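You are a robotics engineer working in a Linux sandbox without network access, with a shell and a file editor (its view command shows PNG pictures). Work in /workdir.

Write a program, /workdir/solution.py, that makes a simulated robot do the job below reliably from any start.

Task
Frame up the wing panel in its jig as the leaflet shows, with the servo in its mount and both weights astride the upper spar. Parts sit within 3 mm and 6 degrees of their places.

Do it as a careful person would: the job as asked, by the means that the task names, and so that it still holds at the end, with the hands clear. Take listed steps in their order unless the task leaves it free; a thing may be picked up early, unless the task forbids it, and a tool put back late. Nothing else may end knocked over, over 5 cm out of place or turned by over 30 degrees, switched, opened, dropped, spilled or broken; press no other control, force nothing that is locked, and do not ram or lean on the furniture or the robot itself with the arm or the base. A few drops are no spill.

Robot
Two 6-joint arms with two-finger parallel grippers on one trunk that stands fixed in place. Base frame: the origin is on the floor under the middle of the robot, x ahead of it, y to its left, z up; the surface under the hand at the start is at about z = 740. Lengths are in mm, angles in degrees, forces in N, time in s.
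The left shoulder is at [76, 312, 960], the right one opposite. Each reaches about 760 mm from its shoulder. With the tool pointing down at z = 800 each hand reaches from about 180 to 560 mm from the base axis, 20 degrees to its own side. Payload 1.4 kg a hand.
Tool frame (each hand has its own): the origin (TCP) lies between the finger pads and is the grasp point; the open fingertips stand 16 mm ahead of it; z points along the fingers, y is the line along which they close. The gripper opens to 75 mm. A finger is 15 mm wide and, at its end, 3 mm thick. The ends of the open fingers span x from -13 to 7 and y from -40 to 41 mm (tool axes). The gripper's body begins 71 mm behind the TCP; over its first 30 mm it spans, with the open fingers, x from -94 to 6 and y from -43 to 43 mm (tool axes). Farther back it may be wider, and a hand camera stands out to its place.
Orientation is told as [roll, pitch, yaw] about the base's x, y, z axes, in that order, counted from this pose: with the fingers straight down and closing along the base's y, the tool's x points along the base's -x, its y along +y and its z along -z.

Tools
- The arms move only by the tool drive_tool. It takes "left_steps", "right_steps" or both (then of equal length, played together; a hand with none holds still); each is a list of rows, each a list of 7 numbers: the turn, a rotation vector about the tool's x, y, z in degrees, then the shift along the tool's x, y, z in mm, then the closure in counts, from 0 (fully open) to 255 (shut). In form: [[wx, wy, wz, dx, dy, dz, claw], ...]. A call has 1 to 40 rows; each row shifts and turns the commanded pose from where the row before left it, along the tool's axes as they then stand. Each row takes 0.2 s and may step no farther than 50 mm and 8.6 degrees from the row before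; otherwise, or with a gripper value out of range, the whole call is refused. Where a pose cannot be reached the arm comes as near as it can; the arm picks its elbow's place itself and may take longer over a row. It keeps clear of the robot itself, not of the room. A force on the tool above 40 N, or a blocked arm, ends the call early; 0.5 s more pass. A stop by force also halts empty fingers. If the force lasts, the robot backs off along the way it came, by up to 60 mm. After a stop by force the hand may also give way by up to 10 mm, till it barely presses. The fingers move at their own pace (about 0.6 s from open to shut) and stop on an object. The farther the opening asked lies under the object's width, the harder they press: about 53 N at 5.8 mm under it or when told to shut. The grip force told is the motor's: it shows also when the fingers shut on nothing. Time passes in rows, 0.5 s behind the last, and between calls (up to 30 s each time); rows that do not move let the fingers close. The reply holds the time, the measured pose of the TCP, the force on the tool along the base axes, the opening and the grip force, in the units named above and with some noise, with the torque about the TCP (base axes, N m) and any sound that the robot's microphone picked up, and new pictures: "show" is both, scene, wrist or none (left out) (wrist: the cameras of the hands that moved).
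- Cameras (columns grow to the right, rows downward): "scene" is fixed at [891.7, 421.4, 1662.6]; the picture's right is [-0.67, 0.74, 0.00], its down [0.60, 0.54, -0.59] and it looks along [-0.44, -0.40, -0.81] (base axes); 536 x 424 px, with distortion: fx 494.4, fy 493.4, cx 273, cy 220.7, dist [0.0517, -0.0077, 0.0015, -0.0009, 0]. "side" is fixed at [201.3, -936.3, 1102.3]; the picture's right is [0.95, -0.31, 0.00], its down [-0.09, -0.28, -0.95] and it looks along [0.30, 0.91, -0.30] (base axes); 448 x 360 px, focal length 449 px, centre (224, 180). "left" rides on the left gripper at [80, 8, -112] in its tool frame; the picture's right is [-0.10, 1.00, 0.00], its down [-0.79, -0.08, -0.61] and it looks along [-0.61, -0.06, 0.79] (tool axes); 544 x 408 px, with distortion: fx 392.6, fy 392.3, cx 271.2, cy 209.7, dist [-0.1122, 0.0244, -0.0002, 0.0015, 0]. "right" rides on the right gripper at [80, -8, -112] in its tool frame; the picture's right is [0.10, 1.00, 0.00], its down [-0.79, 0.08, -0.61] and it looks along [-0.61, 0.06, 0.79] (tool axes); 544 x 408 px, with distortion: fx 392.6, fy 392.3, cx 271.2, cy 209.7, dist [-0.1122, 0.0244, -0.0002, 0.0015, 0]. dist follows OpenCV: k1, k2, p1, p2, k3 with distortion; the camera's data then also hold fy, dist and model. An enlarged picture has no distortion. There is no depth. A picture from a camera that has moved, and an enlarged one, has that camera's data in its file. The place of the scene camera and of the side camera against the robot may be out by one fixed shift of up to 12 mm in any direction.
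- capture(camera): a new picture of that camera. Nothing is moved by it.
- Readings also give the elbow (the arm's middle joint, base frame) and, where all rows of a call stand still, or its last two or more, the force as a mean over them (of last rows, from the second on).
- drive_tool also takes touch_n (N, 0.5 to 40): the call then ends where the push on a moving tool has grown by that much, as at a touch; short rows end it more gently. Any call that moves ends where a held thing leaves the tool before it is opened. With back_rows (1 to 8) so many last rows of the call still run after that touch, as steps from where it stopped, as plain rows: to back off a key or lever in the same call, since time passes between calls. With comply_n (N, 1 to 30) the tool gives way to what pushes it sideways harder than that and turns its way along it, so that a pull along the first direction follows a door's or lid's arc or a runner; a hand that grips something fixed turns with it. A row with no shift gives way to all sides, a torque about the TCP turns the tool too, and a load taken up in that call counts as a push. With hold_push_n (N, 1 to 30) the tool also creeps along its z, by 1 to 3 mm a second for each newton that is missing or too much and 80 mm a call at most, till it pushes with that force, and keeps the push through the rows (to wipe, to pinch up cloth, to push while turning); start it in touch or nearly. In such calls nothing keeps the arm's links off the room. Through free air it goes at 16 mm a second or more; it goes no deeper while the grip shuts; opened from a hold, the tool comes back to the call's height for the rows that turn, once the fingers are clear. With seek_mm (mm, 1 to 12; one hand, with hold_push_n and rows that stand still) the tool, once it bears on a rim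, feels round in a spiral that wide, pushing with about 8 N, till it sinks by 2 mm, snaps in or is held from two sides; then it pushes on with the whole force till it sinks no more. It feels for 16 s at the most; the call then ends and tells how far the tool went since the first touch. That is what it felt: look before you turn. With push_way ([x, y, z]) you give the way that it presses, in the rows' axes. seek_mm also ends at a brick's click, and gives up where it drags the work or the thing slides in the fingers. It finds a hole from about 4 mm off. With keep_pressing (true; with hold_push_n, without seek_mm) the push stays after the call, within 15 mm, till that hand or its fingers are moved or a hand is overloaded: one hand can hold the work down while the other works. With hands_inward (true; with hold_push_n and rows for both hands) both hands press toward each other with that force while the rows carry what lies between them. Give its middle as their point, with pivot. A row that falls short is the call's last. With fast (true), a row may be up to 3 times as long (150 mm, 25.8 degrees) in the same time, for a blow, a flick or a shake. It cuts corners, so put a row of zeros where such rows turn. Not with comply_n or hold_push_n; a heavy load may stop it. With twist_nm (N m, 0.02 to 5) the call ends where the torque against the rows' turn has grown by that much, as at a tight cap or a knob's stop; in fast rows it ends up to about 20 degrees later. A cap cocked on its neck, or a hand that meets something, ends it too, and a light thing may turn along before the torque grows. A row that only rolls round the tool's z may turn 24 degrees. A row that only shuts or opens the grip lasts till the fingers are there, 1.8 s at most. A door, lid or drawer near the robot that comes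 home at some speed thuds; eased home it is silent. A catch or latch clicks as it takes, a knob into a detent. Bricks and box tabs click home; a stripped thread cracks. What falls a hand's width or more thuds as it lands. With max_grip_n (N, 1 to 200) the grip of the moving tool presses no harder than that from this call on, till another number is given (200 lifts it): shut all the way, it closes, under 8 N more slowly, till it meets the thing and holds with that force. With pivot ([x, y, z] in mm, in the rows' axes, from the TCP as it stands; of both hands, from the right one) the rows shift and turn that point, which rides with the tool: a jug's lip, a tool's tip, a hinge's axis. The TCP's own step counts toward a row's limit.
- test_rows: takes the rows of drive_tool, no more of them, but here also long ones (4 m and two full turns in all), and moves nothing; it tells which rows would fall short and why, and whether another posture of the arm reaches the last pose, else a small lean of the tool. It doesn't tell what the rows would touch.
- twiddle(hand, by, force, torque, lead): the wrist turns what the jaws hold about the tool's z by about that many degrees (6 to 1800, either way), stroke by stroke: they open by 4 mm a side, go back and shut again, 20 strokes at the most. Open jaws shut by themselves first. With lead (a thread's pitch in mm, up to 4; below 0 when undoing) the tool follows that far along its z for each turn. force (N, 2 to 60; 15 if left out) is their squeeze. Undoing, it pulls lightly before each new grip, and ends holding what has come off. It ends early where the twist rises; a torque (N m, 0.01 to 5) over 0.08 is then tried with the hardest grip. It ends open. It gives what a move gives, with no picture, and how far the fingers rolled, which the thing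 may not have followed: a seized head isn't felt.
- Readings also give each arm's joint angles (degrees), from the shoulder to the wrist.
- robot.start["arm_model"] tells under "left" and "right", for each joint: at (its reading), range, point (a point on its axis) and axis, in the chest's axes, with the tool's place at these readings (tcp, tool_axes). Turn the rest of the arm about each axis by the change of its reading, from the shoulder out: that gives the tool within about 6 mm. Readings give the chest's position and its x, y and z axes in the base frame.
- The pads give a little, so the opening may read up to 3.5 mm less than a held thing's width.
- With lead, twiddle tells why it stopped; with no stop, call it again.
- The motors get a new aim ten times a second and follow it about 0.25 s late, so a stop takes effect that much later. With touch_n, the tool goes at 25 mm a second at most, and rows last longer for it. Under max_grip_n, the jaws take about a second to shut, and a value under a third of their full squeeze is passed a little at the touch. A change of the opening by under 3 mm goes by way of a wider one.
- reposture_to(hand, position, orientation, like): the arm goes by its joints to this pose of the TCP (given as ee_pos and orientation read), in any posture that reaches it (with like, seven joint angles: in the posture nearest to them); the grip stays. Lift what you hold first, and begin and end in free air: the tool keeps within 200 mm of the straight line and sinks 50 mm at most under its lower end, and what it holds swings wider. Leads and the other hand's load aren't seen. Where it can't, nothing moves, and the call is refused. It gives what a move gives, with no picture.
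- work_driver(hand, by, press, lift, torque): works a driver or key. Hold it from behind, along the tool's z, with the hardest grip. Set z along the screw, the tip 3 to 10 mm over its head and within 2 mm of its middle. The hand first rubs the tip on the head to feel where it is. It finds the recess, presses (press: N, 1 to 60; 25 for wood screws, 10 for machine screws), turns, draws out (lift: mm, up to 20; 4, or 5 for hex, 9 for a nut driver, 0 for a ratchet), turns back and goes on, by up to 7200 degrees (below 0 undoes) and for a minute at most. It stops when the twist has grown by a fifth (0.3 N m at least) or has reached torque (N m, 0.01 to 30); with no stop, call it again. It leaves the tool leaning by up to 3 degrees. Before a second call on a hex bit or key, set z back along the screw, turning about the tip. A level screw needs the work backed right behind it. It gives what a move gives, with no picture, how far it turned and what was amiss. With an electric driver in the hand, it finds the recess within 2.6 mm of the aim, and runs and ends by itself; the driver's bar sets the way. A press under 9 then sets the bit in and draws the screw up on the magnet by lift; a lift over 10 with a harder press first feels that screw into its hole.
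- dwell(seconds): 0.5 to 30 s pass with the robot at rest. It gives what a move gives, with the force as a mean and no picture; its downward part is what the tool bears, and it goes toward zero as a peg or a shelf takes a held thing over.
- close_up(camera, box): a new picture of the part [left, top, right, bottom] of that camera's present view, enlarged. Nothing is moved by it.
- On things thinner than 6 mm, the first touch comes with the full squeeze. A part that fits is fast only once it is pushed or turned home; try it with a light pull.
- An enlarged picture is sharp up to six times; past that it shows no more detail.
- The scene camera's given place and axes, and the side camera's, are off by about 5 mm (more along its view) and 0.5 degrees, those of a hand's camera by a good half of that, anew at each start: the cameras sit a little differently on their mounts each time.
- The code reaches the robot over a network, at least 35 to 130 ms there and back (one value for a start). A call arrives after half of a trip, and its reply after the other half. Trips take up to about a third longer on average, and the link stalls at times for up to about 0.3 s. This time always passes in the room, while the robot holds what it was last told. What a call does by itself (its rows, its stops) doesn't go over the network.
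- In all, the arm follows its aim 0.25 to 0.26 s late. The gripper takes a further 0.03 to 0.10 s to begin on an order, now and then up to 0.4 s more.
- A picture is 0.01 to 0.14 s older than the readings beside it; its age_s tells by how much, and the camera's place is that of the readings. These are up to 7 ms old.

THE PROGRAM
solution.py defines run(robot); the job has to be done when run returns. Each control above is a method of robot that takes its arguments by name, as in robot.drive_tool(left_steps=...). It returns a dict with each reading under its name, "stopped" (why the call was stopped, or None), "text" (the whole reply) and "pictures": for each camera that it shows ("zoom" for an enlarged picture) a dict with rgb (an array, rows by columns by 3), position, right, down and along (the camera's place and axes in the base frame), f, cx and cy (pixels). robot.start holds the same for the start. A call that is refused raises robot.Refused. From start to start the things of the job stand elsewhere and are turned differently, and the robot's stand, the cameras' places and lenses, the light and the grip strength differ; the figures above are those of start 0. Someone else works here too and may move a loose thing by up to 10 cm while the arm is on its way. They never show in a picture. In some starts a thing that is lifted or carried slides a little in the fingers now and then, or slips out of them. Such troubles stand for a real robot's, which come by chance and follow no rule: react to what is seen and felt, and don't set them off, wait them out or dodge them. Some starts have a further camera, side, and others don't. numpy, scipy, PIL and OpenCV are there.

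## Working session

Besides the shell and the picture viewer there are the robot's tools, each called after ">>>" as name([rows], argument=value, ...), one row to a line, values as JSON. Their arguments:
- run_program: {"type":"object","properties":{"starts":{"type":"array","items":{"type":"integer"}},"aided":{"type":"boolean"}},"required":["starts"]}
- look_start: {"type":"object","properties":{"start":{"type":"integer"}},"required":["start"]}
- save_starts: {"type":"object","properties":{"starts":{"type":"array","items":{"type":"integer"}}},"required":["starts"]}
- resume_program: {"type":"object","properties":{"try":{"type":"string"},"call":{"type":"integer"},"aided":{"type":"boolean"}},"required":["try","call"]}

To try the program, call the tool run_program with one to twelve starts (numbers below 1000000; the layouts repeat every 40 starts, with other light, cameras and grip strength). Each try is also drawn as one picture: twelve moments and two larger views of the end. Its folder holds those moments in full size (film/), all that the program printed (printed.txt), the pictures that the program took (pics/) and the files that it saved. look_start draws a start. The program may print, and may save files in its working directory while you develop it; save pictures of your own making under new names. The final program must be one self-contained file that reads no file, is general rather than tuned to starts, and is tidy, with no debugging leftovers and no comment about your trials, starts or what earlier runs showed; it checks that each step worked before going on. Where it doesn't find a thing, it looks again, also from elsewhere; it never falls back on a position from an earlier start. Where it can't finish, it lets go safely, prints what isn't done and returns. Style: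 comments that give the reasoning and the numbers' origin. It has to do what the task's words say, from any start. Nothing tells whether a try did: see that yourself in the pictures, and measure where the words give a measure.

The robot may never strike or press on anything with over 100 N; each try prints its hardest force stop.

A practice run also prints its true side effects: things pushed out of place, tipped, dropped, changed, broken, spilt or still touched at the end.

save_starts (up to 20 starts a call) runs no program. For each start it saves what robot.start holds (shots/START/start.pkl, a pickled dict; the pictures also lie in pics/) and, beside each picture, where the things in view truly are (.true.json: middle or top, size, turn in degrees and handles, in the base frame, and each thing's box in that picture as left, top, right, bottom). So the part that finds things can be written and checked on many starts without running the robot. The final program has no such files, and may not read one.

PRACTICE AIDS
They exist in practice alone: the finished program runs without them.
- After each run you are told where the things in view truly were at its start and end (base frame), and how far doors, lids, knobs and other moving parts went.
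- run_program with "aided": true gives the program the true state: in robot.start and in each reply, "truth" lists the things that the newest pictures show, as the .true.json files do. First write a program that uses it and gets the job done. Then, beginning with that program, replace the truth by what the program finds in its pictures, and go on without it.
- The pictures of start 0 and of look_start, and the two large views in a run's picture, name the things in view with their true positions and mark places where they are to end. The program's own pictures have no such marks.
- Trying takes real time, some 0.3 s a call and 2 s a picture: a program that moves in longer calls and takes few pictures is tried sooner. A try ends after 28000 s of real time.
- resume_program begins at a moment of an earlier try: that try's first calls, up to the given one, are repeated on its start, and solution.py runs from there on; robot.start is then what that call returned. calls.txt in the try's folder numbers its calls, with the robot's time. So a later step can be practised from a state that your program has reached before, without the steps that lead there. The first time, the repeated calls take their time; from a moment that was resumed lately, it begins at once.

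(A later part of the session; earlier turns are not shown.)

```bash
cd /workdir; cat src/60_cell*
```

```text
# ======================================================================================
# The work cell: what lies where, and looking at it with the hands' cameras.
# ======================================================================================

class Thing:
    """A part.  Its pose T is in the jig's frame, in the tool's while a hand holds it, and None while it is lost."""

    def __init__(self, kind, T=None):
        self.kind, self.T = kind, T
        self.holder, self.placed, self.last_seen, self.hints, self.sought = None, False, None, [], False

    def where(self):
        return self.T if self.holder is None else self.holder.tool() @ self.T

    def middle(self):
        return apply(self.where(), self.kind.middle)

    def square(self):
        """The pads square a held part up and centre it; it can only slide and turn between them."""
        nominal = self.holder.move.grasp.tool @ FINGERTIP
        slid = to_twist(inv(nominal) @ inv(self.T) @ FINGERTIP) * (0, 1, 0, 1, 0, 1)
        self.T = FINGERTIP @ inv(nominal @ from_twist(slid))

    def lose(self, *hints):
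        """Forgets the pose; hints are poses in which the part may well be found."""
        self.last_seen, self.hints = self.middle(), list(hints)
        if self.holder is not None:
            self.holder.load = None
        self.T, self.holder, self.placed, self.sought = None, None, False, False


class Shot:
    """A hand camera's picture, with the camera's pose in the jig's frame and that pose's covariance."""

    def __init__(self, arm, zoom=1., toward=(0., 0.)):
        height, width = arm.lens['rgb'].shape[:2]
        half = np.array([width, height]) / 2 / zoom
        middle = np.clip(np.array(toward) * arm.lens['f'] + (arm.lens['cx'], arm.lens['cy']),
                         half, (width, height) - half)
        frame = np.r_[middle - half, middle + half].round().astype(int).tolist()
        self.arm, self.view = arm, View(arm.robot.close_up(camera=arm.side, box=frame)['pictures']['zoom'])
        arm.q = arm.chain.solve(self.view.told @ inv(arm.mount), arm.q)[0]
        self.refresh()

    def refresh(self):
        calibration = self.arm.calibration
        self.T, self.H = calibration.camera(self.arm.side, self.arm.chain, self.arm.mount, self.arm.q)
        self.cov = self.H @ calibration.cov @ self.H.T

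    def pixels(self, points):
        return self.view.project(apply(inv(self.T), points))

    def ground(self, pixels, z):
        """Where the rays through pixels meet the level z."""
        rays = self.view.rays(pixels) @ self.T[:3, :3].T
        return self.T[:3, 3] + rays * (z - self.T[2, 3]) / np.minimum(rays[..., 2:], -.05)


class Relief:
    """The height of solids round a point, as drawn from far above at two pixels a millimetre."""

    def __init__(self, things, middle):
        far = 1e5
        view = View(dict(rgb=np.zeros((720, 720, 3)), f=2 * far, cx=360, cy=360, position=(*middle[:2], far),
                         right=(1, 0, 0), down=(0, -1, 0), along=(0, 0, -1)))
        nearness = Drawing(view, [(solid, inv(view.told) @ T) for solid, T in things], -UP).nearness
        self.middle = np.array(middle[:2])
        self.grown = {0: np.maximum(far - 1 / np.maximum(nearness, .5 / far), TABLE_Z).astype(np.float32)}

    def under(self, points, margin=0.):
        """The greatest height within the margin round each point; with a negative margin, the least."""
        if margin not in self.grown:
            size = int(4 * abs(margin)) + 1
            self.grown[margin] = (cv2.dilate if margin > 0 else cv2.erode)(self.grown[0], np.ones((size, size)))
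        cells = np.clip((points[..., :2] - self.middle) * (2, -2) + 360.5, 0, 719).astype(int)
        return self.grown[margin][cells[..., 1], cells[..., 0]]

    def clearance(self, points, margin=0.):
        return (points[..., 2] - self.under(points, margin)).min(-1)

    def settled(self, kind, T):
        """A part's pose after it has been rocked, by 3 mm at its ends at most, to where it lies lowest."""
        def dropped(P):
            return shifted(P, -UP * self.clearance(apply(P, kind.surface), -1))

        middle, corners = apply(T, kind.middle), apply(T, kind.corners)
        axes = np.array([long_axis(corners), np.cross(UP, long_axis(corners))])
        per_mm = axes / np.maximum(np.ptp(corners @ axes[::-1].T, axis=0) / 2, 18)[:, None]
        for step in 1.2, .9, .5, .25, .15:
            T = min((swung(T, middle, way @ per_mm * step) for way in product((0, -1, 1), repeat=2)),
                    key=lambda P: apply(dropped(P), kind.middle)[2])
        return dropped(T)

    def slides(self, points, ray):
        """The shifts along a downward ray that lay points on the relief, shortest first.

        There are two where it is unsure whether the points meet a step or pass it.
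        """
        shifts = np.arange(-80, 80, .25)[:, None] * ray / np.linalg.norm(ray)
        on, past = (np.argmax(np.r_[self.clearance(points + shifts[:-1, None], margin) <= 0, True]) for margin in (-1, -6))
        return sorted(shifts[[on, past] if past > on + 24 else [on]], key=np.linalg.norm)


def floored(information, degrees, mm):
    """Information that claims no more than this accuracy."""
    return np.linalg.solve(np.eye(6) + information @ spread(degrees, mm), information)


def likelier(plain, other):
    """Of two sightings the plainer one, unless the other explains clearly more."""
    return other if other.merit() > plain.merit() + 8 + .05 * plain.count else plain


class Cell:
    def __init__(self, robot):
        self.calibration = Calibration()
        self.arms = self.left, self.right = [Arm(robot, side, self.calibration) for side in ('left', 'right')]
        self.things = []

    def other(self, arm):
        return self.left if arm is self.right else self.right

    def take_turn(self, arm):
        """The arms work one at a time, and the idle one looks on."""
        if not self.other(arm).parked:
            self.other(arm).park()
            self.look(self.other(arm), 1.8, (0, 0, 0))      # its close-ups need a good first guess
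        return arm

    def lying(self, without=None):
        return [(t.kind.solid, t.T) for t in self.things if t.T is not None and not t.holder and t is not without]

    def relief(self, middle, without=None):
        return Relief([(JIG, np.eye(4)), (MAT, np.eye(4))] + self.lying(without), middle)

    def depth(self, thing, T):
        """How far a part at some pose lies under the tops of other things."""
        return -self.relief(apply(T, thing.kind.middle), thing).clearance(apply(T, thing.kind.surface), -2)

    def backdrop(self, shot, without=None, camera=None):
        """All that is known to be about, but for one thing or the jig, as the camera sees it."""
        into = inv(shot.T if camera is None else camera)
        bench = [(MAT, np.eye(4)), (CHEST, inv(self.calibration.jig))] + [(JIG, np.eye(4))] * (without is not JIG)
        things = [(solid, into @ T) for solid, T in bench + self.lying(without)]
        for arm in self.arms:
            tool = inv(shot.T) @ arm.tool()
            things += [(fingers_solid(arm.opening), tool), (WRIST, tool)]
            if arm.load is not None and arm.load is not without:
                things.append((arm.load.kind.solid, tool @ arm.load.T))
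        return Drawing(shot.view, things, into[:3, 2])

    def learn_from_jig(self, shot):
        """Corrects the calibration by what the picture shows of the jig; False if it shows too little."""
        seen, view = inv(shot.T), shot.view
        cov = carried(shot.T, shot.cov) + spread(.03, .15)
        best = Sighting(seen, cov)
        if np.trace(shot.cov[3:, 3:]) < 12 ** 2:
            best = track(self.backdrop(shot, JIG), JIG, seen, 2 * cov)
        if not best.good(.6, 60):          # too far out for the edges: begin with the blue clips
            red, blue, light = view.hues()
            spots = np.array([patch.mean(0) for patch in blobs((blue - red > .55) & (light > 25), 6)])
            if len(spots) >= 6:
                for T in match_spots(view, spots, CLIPS, seen, 1.5 * cov + carried(shot.T, spread(1, 2))):
                    other = track(self.backdrop(shot, JIG, inv(T)), JIG, T, spread(.7, 1.5))
                    best = max(best, other, key=Sighting.merit) if best.count else other
        if not best.good(.6, 60):
            return False
        information = floored(best.information, .03, .1)
        back = adjoint(inv(best.T))
        self.calibration.update(shot.H, to_twist(seen @ inv(best.T)), back.T @ information @ back)
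        shot.refresh()
        return True

    def learn_from_fingers(self, arm):
        """Finds the open fingers in the hand's own camera, which tells how that camera sits on the hand."""
        shot, seen = Shot(arm, 2., (0, .08)), inv(arm.camera_mount())
        backdrop = Drawing(shot.view, [(WRIST, seen)], shot.T[2, :3])
        best = track(backdrop, fingers_solid(arm.opening, 'black'), seen, spread(.5, 2.5))
        if best.good(.6, 80):
            H, back = np.zeros_like(shot.H), adjoint(inv(best.T))
            H[:, self.calibration.first[arm.side] + Calibration.MOUNT] = np.eye(6)
            self.calibration.update(H, to_twist(seen @ inv(best.T)), back.T @ floored(best.information, 1, .2) @ back)
        return best.good(.6, 80)

    def look(self, arm, zoom=1., toward=None):
        """A picture, enlarged toward a point of the jig's frame if one is given."""
        if toward is not None:
            toward = apply(inv(arm.tool() @ arm.camera_mount()), toward)
        shot = Shot(arm, zoom, (0., 0.) if toward is None else toward[:2] / toward[2])
        shot.sees_jig = self.learn_from_jig(shot)
        if not shot.sees_jig and zoom > 1 and self.look(arm).sees_jig:      # the whole view may show it
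            shot.sees_jig = True
            shot.refresh()
        if not shot.sees_jig:              # away from the postures it has learnt, the calibration is 2 to 4 mm out
            shot.cov = shot.cov + spread(.5, 1.5)
        return shot

    def vantage(self, point, distance, yaws, lean=-10):
        """An arm, and a pose from which its camera has the point above the fingers; earlier yaws are preferred."""
        options = [(abs(pitch - lean) / 20 + rank / 2 + arm.parked, arm, yaw, pitch) for arm in self.arms
                   for rank, yaw in enumerate(yaws) for pitch in range(-40, 41, 10)]
        for _, arm, yaw, pitch in sorted(options, key=lambda option: option[0]):
            spot = apply(arm.mount, distance * np.array([0, -.26, .965]))
            T = at(*point, yaw=yaw) @ at(pitch=pitch) @ pose(TOOL_DOWN) @ at(*-spot)
            eye, target = apply(self.calibration.jig, [(T @ arm.mount)[:3, 3], point])
            past_chest = np.interp(CHEST_TOP, (target[2], eye[2]), (target[0], eye[0])) > CHEST_FRONT + 25
            if past_chest and arm.headroom(T) > -10 and arm.ease(T) > 4:
                return arm, T
        raise Unreachable(f'no hand can look at {np.round(point)}')

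    def look_at(self, point, distance, zoom=1., yaws=(0, 30, -30, 60, -60, 90, -90), lean=-10):
        arm, T = self.vantage(point, distance, yaws, lean)
        self.take_turn(arm).travel(T, 0)
        return self.look(arm, zoom, point)

    def look_over(self, thing, again=False):
        """A close look at a lying part, from a side that shows its length; again: from another side."""
        if isinstance(thing.kind, Strip):
            across = (heading(thing.T) + 90) % 180 - 90
            return self.look_at(thing.middle(), 275, 1, across + np.array([0, 15, -15, 180]), -25 if again else -10)
        side = 1 if (thing.middle()[1] > 0) != again else -1
        return self.look_at(thing.middle(), 230, 1.4, side * np.array([35, 20, -35, 50, -20]))

    def sight(self, shot, backdrop, kind, T, cov):
        """Tracks a part expected at T in the jig's frame, allowing for the camera's own uncertainty."""
        seen = inv(shot.T) @ T
        sighting = track(backdrop, kind.solid, seen, cov + carried(inv(seen), shot.cov))
        sighting.T = shot.T @ sighting.T
        return sighting

    def rests(self, shot, thing, T):
        """A picture tells a small part's distance poorly, so it is slid along the line of sight until it rests."""
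        middle = apply(T, thing.kind.middle)
        slides = self.relief(middle, thing).slides(apply(T, thing.kind.surface), middle - shot.T[:3, 3])
        return [shifted(T, slide) for slide in slides]

    def settle(self, shot, thing, T):
        """The nearest pose in which a part that seems to be at T is at rest.  Ribs stand only in their clips."""
        T = self.rests(shot, thing, T)[0]
        return T if isinstance(thing.kind, Rib) else self.relief(apply(T, thing.kind.middle), thing).settled(thing.kind, T)

    def locate(self, shot, thing, share=.5):
        """Updates a lying part's pose; False if it isn't seen about where it was."""
        kind, backdrop = thing.kind, self.backdrop(shot, thing)
        if isinstance(kind, Block):        # it may have been pushed about, but it cannot hover
            resting = self.relief(thing.middle(), thing).settled(kind, thing.T)
            pushed = carried(inv(resting) @ at(*thing.middle()), spread([4, 4, 6], [3.5, 3.5, 1]))
            sighting = likelier(*(self.sight(shot, backdrop, kind, resting, cov) for cov in (kind.LYING, pushed)))
        else:
            # A rib seen edge-on tells little of its height, so it is taken to stand as it did if that fits.
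            sighting = self.sight(shot, backdrop, kind, thing.T, kind.LYING)
            if not sighting.good(share):
                sighting = likelier(sighting, self.sight(shot, backdrop, kind, thing.T, kind.ASKEW))
        if sighting.good(share):
            thing.T = sighting.T
            if isinstance(kind, Block) and shot.sees_jig:
                rested = self.rests(shot, thing, thing.T)[0]
                thing.T = rested if gap(rested, thing.T)[0] < 5 else thing.T
        return sighting.good(share)

    def locate_at(self, shot, thing, place):
        """Likewise for a part that should be in a place, but may have stayed on its guides."""
        kind, backdrop = thing.kind, self.backdrop(shot, thing)
        sighting = likelier(self.sight(shot, backdrop, kind, place.T, kind.SEATED),
                            self.sight(shot, backdrop, kind, thing.T, kind.ASKEW))
        if sighting.good(.6, 40):
            thing.T = self.settle(shot, thing, sighting.T) if isinstance(kind, Block) and not place.guided else sighting.T
        return sighting.good(.6, 40)

    def look_on(self, arm, thing):
        """The idle hand's picture of a part, enlarged as far as leaves a margin round it."""
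        onlooker = self.other(arm)
        eye, middle = (onlooker.tool() @ onlooker.camera_mount())[:3, 3], thing.middle()
        sideways = np.cross(UP, middle - eye) / np.linalg.norm((middle - eye)[:2])
        width = np.ptp(apply(thing.where(), thing.kind.corners) @ sideways)
        return self.look(onlooker, np.clip(1.38 * np.linalg.norm(middle - eye) / max(width + 110, 190), 1.5, 5), middle)

    def sight_load(self, shot, thing, covs, told):
        """Fits the held part and gives the fit's covariance, or None.

        These, and told (what to keep of the correction), are about twists at the fingertips.
        """
        T, tips = thing.where(), thing.holder.tool() @ FINGERTIP
        backdrop = self.backdrop(shot, thing)
        sighting, *wider = [track(backdrop, thing.kind.solid, inv(shot.T) @ T, carried(inv(T) @ tips, cov))
                            for cov in covs]
        for other in wider:                # it cannot have slid into something solid
            if likelier(sighting, other) is other and self.depth(thing, shot.T @ other.T) < 2.5:
                sighting = other
        if not sighting.good(.5, 15):
            return None
        slip = to_twist(inv(tips) @ shot.T @ sighting.T @ inv(T) @ tips) * told
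        thing.T = FINGERTIP @ from_twist(slip) @ inv(FINGERTIP) @ thing.T
        return carried(inv(tips) @ T, sighting.cov)

    def watch_load(self, arm, from_side=True):
        """Updates the pose of the hand and of the part in it.

        The hand's own camera looks along the pads, so it tells how the part lies across them.
        How the part has slid between them shows from the side; a block needs both views for that.
        """
        thing, slide = arm.load, np.array([0, 1, 0, 1, 0, 1])
        both, skew = isinstance(thing.kind, Block) and from_side, thing.kind.SKEW
        thing.square()
        loose = spread([skew, 3, skew], [2.5, .5, 2.5]) if both else spread([skew, 2, skew], [1.5, .5, 1.5])
        known = self.sight_load(self.look(arm), thing, [loose], 1 if both else 1 - slide)
        if from_side:
            left, slips = 0, ((1.5, 1.2), (8, 5))      # degrees and mm: a small slip and a large one
            if both and known is not None:
                left, slips = known * np.outer(slide, slide), ((.7, .4), (5, 1))
            covs = [spread([.1, degrees, .1], [mm, .15, mm]) + left * wide for (degrees, mm), wide in zip(slips, (1, 9))]
            if self.sight_load(self.look_on(arm, thing), thing, covs, slide) is None and known is None:
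                raise Trouble(f'the {thing.kind.name} is not seen in the fingers')

    def find_jig(self):
        """Both hands look at the jig from a few sides, which gives its place and the errors of their joints."""
        calibration = self.calibration
        self.left.park()
        for x, y in (340, -110), (380, -20), (300, -200), (420, -150), (280, 30):
            self.right.travel(inv(calibration.jig) @ at(x, y, 960) @ pose(TOOL_DOWN), 36)
            if self.look(self.right).sees_jig:
                break
        else:
            raise Trouble('the jig was not found')
        for arm, looks in ((self.right, ((-60, -30, 80, 0), (-30, -50, 80, 70), (-90, -90, 130, -20))),
                           (self.left, ((-100, 150, 120, -15), (-70, 150, 90, -70), (-90, 120, 80, 10)))):
            seen, knows_fingers = 0, False
            for x, y, z, yaw in looks:
                if seen < 2 or not knows_fingers:
                    self.take_turn(arm).travel(at(x, y, z, 0, -15, yaw) @ pose(TOOL_DOWN), 36)
                    knows_fingers = knows_fingers or self.learn_from_fingers(arm)
                    seen += self.look(arm).sees_jig
            if not seen or not knows_fingers:
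                raise Trouble(f'the {arm.side} camera could not be matched to the jig and the fingers')
```

```bash
cd /workdir; cat src/70_planning* src/35_kinds*
```

```text
# ======================================================================================
# Planning: which hand grips where, and where a part is set down in between if it must be.
# ======================================================================================

class Place:
    """A pose for a part.

    rise: how far over it the part is lined up, 3 mm clear of what guides it in.
    tipped: the pose that the part drops into from here, if it is let go on an edge.
    snug: it is a close fit in both x and y, without a chamfer.
    """

    def __init__(self, T, rise, guided=True, tipped=None, snug=False):
        self.T, self.rise, self.guided, self.tipped, self.snug = T, rise, guided, tipped, snug

    def ways(self, kind):
        return [self] + [Place(self.T @ at(yaw=180), self.rise, self.guided, snug=self.snug)] * kind.reversible

    def holds(self, thing, aside=2., above=1.6):
        """Whether the part sits here, with a third of the allowed 3 mm and 6 degrees to spare."""
        kind, T = thing.kind, thing.where()
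        for way in self.ways(kind):
            misses = apply(T, kind.corners) - apply(way.T, kind.corners)
            if (np.linalg.norm(misses.mean(0)[:2]) < aside and abs(misses[:, 2].mean()) < above
                    and abs(misses[:, 2]).max() < above + .9 and gap(T, way.T)[1] < 4):
                return True
        return False

    def has_caught(self, thing):
        """Whether a held part is so far between its guides that it will drop home, should the fingers be in the way."""
        return self.holds(thing, 3, np.clip(self.rise - 6, 1.6, 4))


class Station:
    """What it costs each hand to take or leave a part with each grasp at one place."""

    def __init__(self, relief, kind, place):
        self.relief, self.kind, self.place, self.T = relief, kind, place, place.T
        self.rooms, self.eases = {}, {}

    def upright(self, grasp):
        """Whether the tool comes enough from above, and closes about level."""
        _, closing, pointing = self.T[2, :3] @ grasp.tool[:3, :3]
        return pointing < -np.cos(50 * DEG) and abs(closing) < np.sin(38 * DEG)

    def room(self, grasp):
        """The cost of the fingers' nearness to other things, and by how much they can open."""
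        if grasp not in self.rooms:
            tool = self.T @ grasp.tool

            def clear(spare, margin, height=-.1):
                points = FINGER_POINTS + np.sign(FINGER_POINTS) * (0, (grasp.width + spare) / 2, 0)
                return self.relief.clearance(apply(tool, points), margin) > height

            self.rooms[grasp] = np.inf, 0.
            if clear(-.6, 0) and self.relief.clearance(apply(tool, BODY_POINTS), 10) > 3:
                cost = 4 * (not clear(-.6, 0, .9)) + 1.5 * (not clear(0, 1.5, .9)) + 1.5 * (not clear(0, 2.5, 2.9))
                self.rooms[grasp] = cost, next((spare for spare in (16, 12, 8, 5) if clear(spare, 1.5)), 4)
        return self.rooms[grasp]

    def taking(self, grasp):
        cost, spare = self.room(grasp)
        return cost + (16 - spare) / 5 + 6 * (spare < 8)

    def leaving(self, grasp):
        cost, spare = self.room(grasp)
        drop = 0 if self.place.tipped is None else gap(self.T, self.place.tipped)[1]
        return cost + max(10 - spare, 0) / 2 + drop / 10

    def ease(self, arm, grasp):
        """The cost of nearness to the arm's limits, there and at the height of travel."""
        if (arm, grasp) not in self.eases:
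            tool = self.T @ grasp.tool
            ease = arm.ease(tool)
            if ease > 1:
                ease = min(ease, arm.ease(shifted(tool, UP * (SAFE_Z + 10 - min(self.T[2, 3], 20)))) + 3)
            self.eases[arm, grasp] = 12 / (ease + 1) if ease > 1 else np.inf
        return self.eases[arm, grasp]


class Move:
    """One hand takes a part with one grasp from one station to another."""

    def __init__(self, cost=np.inf, arm=None, grasp=None, start=None, end=None):
        self.cost, self.arm, self.grasp = cost, arm, grasp
        if grasp is not None:
            self.origin, self.place = start.place, end.place
            self.opening = grasp.width + max(start.room(grasp)[1], 8)
            self.parting = grasp.width + max(end.room(grasp)[1], 5)


class Planner(Finder):
    def __init__(self, robot):
        super().__init__(robot)
        self.tried = []                    # the moves of the present step

    def doubt(self, start, arm, grasp):
        """If the part is back where a move began, that move has failed, and those like it may fail too."""
        return sum(2 + 2 * (move.arm is arm) for move in self.tried
                   if gap(move.origin.T, start.T)[0] < 8 and gap(move.grasp.tool, grasp.tool)[1] < 20)

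    def direct(self, start, ends, limit=np.inf):
        """The cheapest move under a limit from a station to any of some others."""
        best = Move(limit)
        for grasp, end in product(filter(start.upright, start.kind.grasps), ends):
            if grasp.cost < best.cost and end.upright(grasp) and grasp.cost + start.taking(grasp) < best.cost:
                for arm in self.arms:
                    cost = grasp.cost + self.doubt(start, arm, grasp) + start.taking(grasp) + start.ease(arm, grasp)
                    cost += end.leaving(grasp) if cost < best.cost else np.inf
                    cost += end.ease(arm, grasp) if cost < best.cost else np.inf
                    if cost < best.cost:
                        best = Move(cost, arm, grasp, start, end)
        return best

    def toward(self, start, ends, stops):
        """The first move toward any of the ends: direct if that is easy, else by way of a stop."""
        best = self.direct(start, ends)
        cheapest = best.cost
        for stop in stops:
            if cheapest < 12:
                break
            first = self.direct(start, [stop], cheapest - 4)
            if first.grasp is not None:
                onward = self.direct(stop, ends, cheapest - 3 - first.cost)
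                if onward.grasp is not None:
                    best, cheapest = first, first.cost + onward.cost + 3
        return best

    def free(self, places, berth, thing):
        others = [other for other in self.things if other.T is not None and other is not thing]
        points = np.vstack([apply(other.T, [*other.kind.outline, other.kind.middle]) for other in others])
        return [place for place in places if np.linalg.norm((points - place.T[:3, 3])[:, :2], axis=1).min() > berth]

    def on_mat(self, thing, rests, tips=()):
        """Places for a block on the free mat in front of the jig, on each of its rests, and tipped by some angles."""
        kind, own = thing.kind, thing.T[1, 3]
        spots = self.free([Place(at(-150, y, MAT_Z), 0) for y in range(-165, 350, 30)], 55, thing)
        spots = dict.fromkeys(min(spots, key=lambda spot: abs(spot.T[1, 3] - y))
                              for y in (-15, -105, own / 2, own) if spots)

        def standing(spot, yaw, turned):
            turned = turned @ at(*-kind.middle)
            return spot.T @ at(z=-apply(turned, kind.solid.corners)[:, 2].min(), yaw=yaw) @ turned

        places = []
        for spot, yaw, rest in product(spots, (0, 180, 90, -90, 45, -45, 135, -135), rests):
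            flat, (long, wide, high) = standing(spot, yaw, rest), abs(rest[:3, :3]) @ kind.size
            places.append(Place(flat, 7, False))
            for tip, (roll, pitch, base) in product(tips, ((1, 0, wide), (0, 1, long))):
                if abs(tip) * DEG < .8 * np.arctan2(base, high):       # so that it falls back, not over
                    places.append(Place(standing(spot, yaw, at(roll=roll * tip, pitch=pitch * tip) @ rest), 7, False, flat))
        return places

    def stopovers(self, thing):
        """Free places where a part can stand upright between two grasps."""
        kind = thing.kind
        if isinstance(kind, Block):
            return self.on_mat(thing, kind.RESTS[:1])
        if isinstance(kind, Rib):
            slots = [at(0, y, 0) for y in SLOTS[1:-1]] + [at(RACK_X, y, MAT_Z) for y in RACK_SLOTS[:4]]
            ribs = [other.T for other in self.things if isinstance(other.kind, Rib) and other.T is not None]
            return [Place(T, 11) for T in slots if all(gap(T, other)[0] > 20 for other in ribs)]
        lanes = [Place(at(LANE_X, y, LANE_Z, yaw=yaw), 6, False) for y in LANES[1:5] for yaw in (90, -90)]
        # The ribs' crowns are level behind the notch, or across it for a wide strip.
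        crowns = [Place(at(SPAR_X + 11 * (kind.size[0] < 20), y, rib_height(SPAR_X), yaw=yaw), 6, False)
                  for y in (0, -38, -76, -114) for yaw in (0, 180)]
        return self.free(lanes, 15, thing) + crowns * all(t.placed for t in self.things if isinstance(t.kind, Rib))

    def plan(self, thing, place):
        """The next move toward a place; it has no grasp if there is none."""
        kind, reliefs = thing.kind, {}

        def stations(places):
            for place in places:
                spot = tuple(place.T[:2, 3].round(-1))
                reliefs[spot] = reliefs.get(spot) or self.relief(spot, thing)
                yield Station(reliefs[spot], kind, place)

        def stops(places):
            return stations(place for place in places if not place.holds(thing, 10, 5))

        start, = stations([Place(thing.T, 11, isinstance(kind, Rib))])
        best = self.toward(start, list(stations(place.ways(kind))), stops(self.stopovers(thing)))
        if isinstance(kind, Block):
            # Else it is stood up, or at least moved to where it is easier to grip.  One move turns it by
            # 75 degrees at most, so it may be let go tipped and drop the rest of the way.
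            lying = max(kind.RESTS, key=lambda rest: rest[2, :3] @ thing.T[2, :3])
            for rests in kind.RESTS[:1], kind.RESTS[1:5] if tilt(lying) > 135 else [], [lying]:
                if best.grasp is None:
                    ends = list(stops(self.on_mat(thing, rests, (17, -17, 34, -34))))
                    best = self.toward(start, ends, stops(self.on_mat(thing, [lying]) if tilt(lying) > 45 else []))
        return best


# ======================================================================================
# The kinds of parts: how each may be gripped, and how it may lie.
# ======================================================================================

class Grasp:
    """The tool's pose in a part's frame, the width between the pads, and how second-rate it is."""

    def __init__(self, tool, width, cost):
        self.tool, self.width, self.cost = tool, width, cost

    def fits(self, opening):
        """The pads give, so the opening may read up to 3.5 mm too little."""
        return max(self.width - 4, 2) < opening < self.width + 2


def pinches(point, axis, width, cost, leans=range(-45, 46, 15), beyond=0.):
    """Grasps that close on a point along one of the part's axes, with the fingertips so far beyond it."""
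    across = at(*point) @ dict(x=at(yaw=90), y=at(), z=at(roll=90))[axis]
    return [Grasp(across @ at(yaw=flip) @ at(pitch=lean) @ pose(TOOL_DOWN) @ at(z=beyond) @ inv(FINGERTIP),
                  width, cost + (min(abs(lean), 45) / 30) ** 2 * .6) for flip in (0, 180) for lean in leans]


class Kind:
    """hue: the name of its colour test.  reversible: it fits either way round.  kg: what the arm has to bear."""

    def __init__(self, name, solid, hue, grasps, reversible=False, kg=0., rounding=0., gloss=0.):
        self.name, self.solid, self.hue, self.reversible, self.kg = name, solid, hue, reversible, kg
        self.grasps, solid.rounding, solid.gloss = sorted(grasps, key=lambda grasp: grasp.cost), rounding, gloss
        low, high = solid.corners.min(0), solid.corners.max(0)
        self.size, self.middle = high - low, (high + low) / 2
        self.corners = box(*zip(low, high), 'unknown').corners
        self.outline, self.surface = box(*zip(low, high), 'unknown').edge_points(20), solid.edge_points(self.size.max() / 150 + 1)
        self.guided = self.corners[:4]     # the points that meet the guides

    def differ(self, A, B, mm, degrees):
        """Whether two poses of such a part are further apart than this."""
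        return (np.linalg.norm(apply(A, self.middle) - apply(B, self.middle)) > mm
                or min(gap(A @ at(yaw=yaw), B)[1] for yaw in {0, 180 * self.reversible}) > degrees)


class Rib(Kind):
    LYING = spread([2.5, .2, .5], [1.5, .5, .2])     # its play in a pair of clips
    SEATED = spread([2, .1, .3], [.5, .3, .15])      # and over the lower spar
    ASKEW = spread([6, 3, 2], [3, 2, 3])             # how far off it may be if it has not gone in
    GUESSED, GUESSES = spread(5, 4), 10              # how far off a guess from its outline is, and how many to try
    WEIGHTS = 1., .7                                 # how much a miss in x and y matters as it goes in
    SWING = 1.5                                      # degrees that move its far end across its guide
    RESTS = at(), at(roll=90), at(roll=-90)
    KNOWN_BY = .7                                    # the share of its edges that must show if it was lost
    SKEW = .2                                        # degrees by which it may lie askew between the pads

    def __init__(self, paint):
        # Held ahead of its middle, the nose is in the camera's view.  Beside a fence the grip must be shallow.
        grasps = [grasp for x, far in ((-28, 0), (-12, .3)) for z in (14, 17, 20, 23)
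                  for grasp in pinches((x, 0, z), 'y', 4, far + ((z - 14) / 7) ** 2, range(-45, 16, 15))]
        super().__init__(paint + ' rib', rib_solid(paint), 'wood', grasps)
        self.guided = np.array([(-43., 0, 0), (55, 0, 0)])


class Strip(Kind):
    LYING = spread([.1, .5, .5], [1.5, 1.5, .3])
    SEATED = spread([.05, .5, .15], [.5, .6, .2])
    ASKEW = spread([1.2, 6, 1], 3)
    GUESSED, GUESSES = spread([.5, 2, 1.5], [3, 8, 1]), 6
    WEIGHTS = 1., .8
    SWING = .7
    RESTS = at(),
    KNOWN_BY = .7
    SKEW = .5

    def __init__(self, name, outline, paint, shoulder, reversible=False):
        """shoulder: the height under which the pads must get on both sides, or the strip is squeezed out."""
        width, grasps = np.ptp(np.array(outline)[:, 0]), []
        for y, low, lean in product((-95, -57, -19, 19, 57, 95), (-4.5, -2, .1, 1.2, 3), range(-45, 46, 15)):
            z = low + 6.5 * abs(np.sin(lean * DEG))      # low is the height of the fingers' lower corner
            bite = shoulder - (low + z) / 2
            if bite > 1:                   # the fingers go down between two ribs
                grasps += pinches((0, y, z), 'x', width, (y / 65) ** 2 + 5 / bite ** 2 + .15 * (z + 2), [lean])
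        super().__init__(name, prism(outline, 1, -HALF_SPAN, HALF_SPAN, paint), 'dark' if paint == 'black' else 'wood',
                         grasps, reversible)


class Block(Kind):
    LYING = spread(1.5, 1.)
    SEATED = spread([.7, .7, 2], [.7, 1.2, .3])
    ASKEW = spread(6, 3.5)
    GUESSED, GUESSES = spread(6, 1.5), 10
    WEIGHTS = 1., 1.
    SWING = 3.
    RESTS = at(), at(pitch=90), at(pitch=-90), at(roll=90), at(roll=-90), at(roll=180)
    KNOWN_BY = .6
    SKEW = 1.


def block_pinches(width, axis, points, beyonds):
    """Grasps from all round at (point, cost) pairs and (depth, cost) pairs; those in between serve in tight spots."""
    return [grasp for (point, cost), (beyond, more), odd in product(points, beyonds, (0, 1))
            for grasp in pinches(point, axis, width, cost + more + odd, range(5 * odd - 180, 180, 10), beyond)]


BALSA_RIB, BROWN_RIB, ORANGE_RIB = Rib('balsa'), Rib('brown'), Rib('orange')
SPRUCE_SPAR = Strip('spruce spar', [(-4, 0), (4, 0), (4, 8), (-4, 8)], 'spruce', 8, reversible=True)
CARBON_SPAR = Strip('carbon spar', [(-3, 0), (3, 0), (3, 6), (-3, 6)], 'black', 6, reversible=True)
LEADING_EDGE = Strip('leading edge', [(-4, 0), (6, 0), (6, 12.6), (0, 10.2), (-4, 7.2), (-6, 3.5)], 'balsa', 3.5)
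TRAILING_EDGE = Strip('trailing edge', [(-13, 0), (13, 0), (13, 1.8), (-13, 7.8)], 'balsa', 1.8)
# Grasps off the middle, and those from top to bottom, serve for a part that leans on the mat's edge or has fallen over.
MOUNT = Block('mount', mount_solid(), 'red', reversible=True, gloss=.45, grasps=(
    block_pinches(32, 'x', [((0, 0, 7), 0), ((0, -10, 7), 1.5), ((0, 10, 7), 1.5)], [(4, 0), (1, .7)])
    + block_pinches(42, 'y', [((0, 0, 9.5), 1), ((-9, 0, 9.5), 2.5), ((9, 0, 9.5), 2.5)], [(4, 0)])))
# In its mount the servo can only be held above its tabs.
SERVO = Block('servo', servo_solid(), 'dark', rounding=.3, gloss=.45, grasps=(
    [grasp for beyond, cost in ((9, 0), (3, .5), (1.5, 1.5)) for grasp in pinches((0, 0, 20), 'x', 12, cost, beyond=beyond)]
    + block_pinches(12, 'x', [((0, 0, 12), .5)], [(3, 0)])
    + block_pinches(32, 'y', [((0, 0, 16), 1), ((-4, 0, 16), 2), ((4, 0, 16), 2)], [(3.5, 0), (1.5, 3)])
    + block_pinches(26.8, 'z', [((0, -2, 13.4), 3)], [(2, 0)])))
WEIGHT = Block('weight', weight_solid(), 'brass', reversible=True, kg=.19, rounding=.25, gloss=.45, grasps=(
    block_pinches(36, 'x', [((0, 0, 15), 0)], [(3, 0), (-3, 1.5)])
    + block_pinches(26, 'y', [((0, 0, 18), .3), ((-8, 0, 18), 2), ((8, 0, 18), 2)], [(4, 0)])
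    + block_pinches(26, 'z', [((-11, 0, 13), 3), ((11, 0, 13), 3)], [(3, 0), (-3, 1.5)])))
KIT = {BALSA_RIB: 5, BROWN_RIB: 2, ORANGE_RIB: 2, SPRUCE_SPAR: 2, CARBON_SPAR: 2, LEADING_EDGE: 1, TRAILING_EDGE: 1,
       MOUNT: 1, SERVO: 1, WEIGHT: 2}
```

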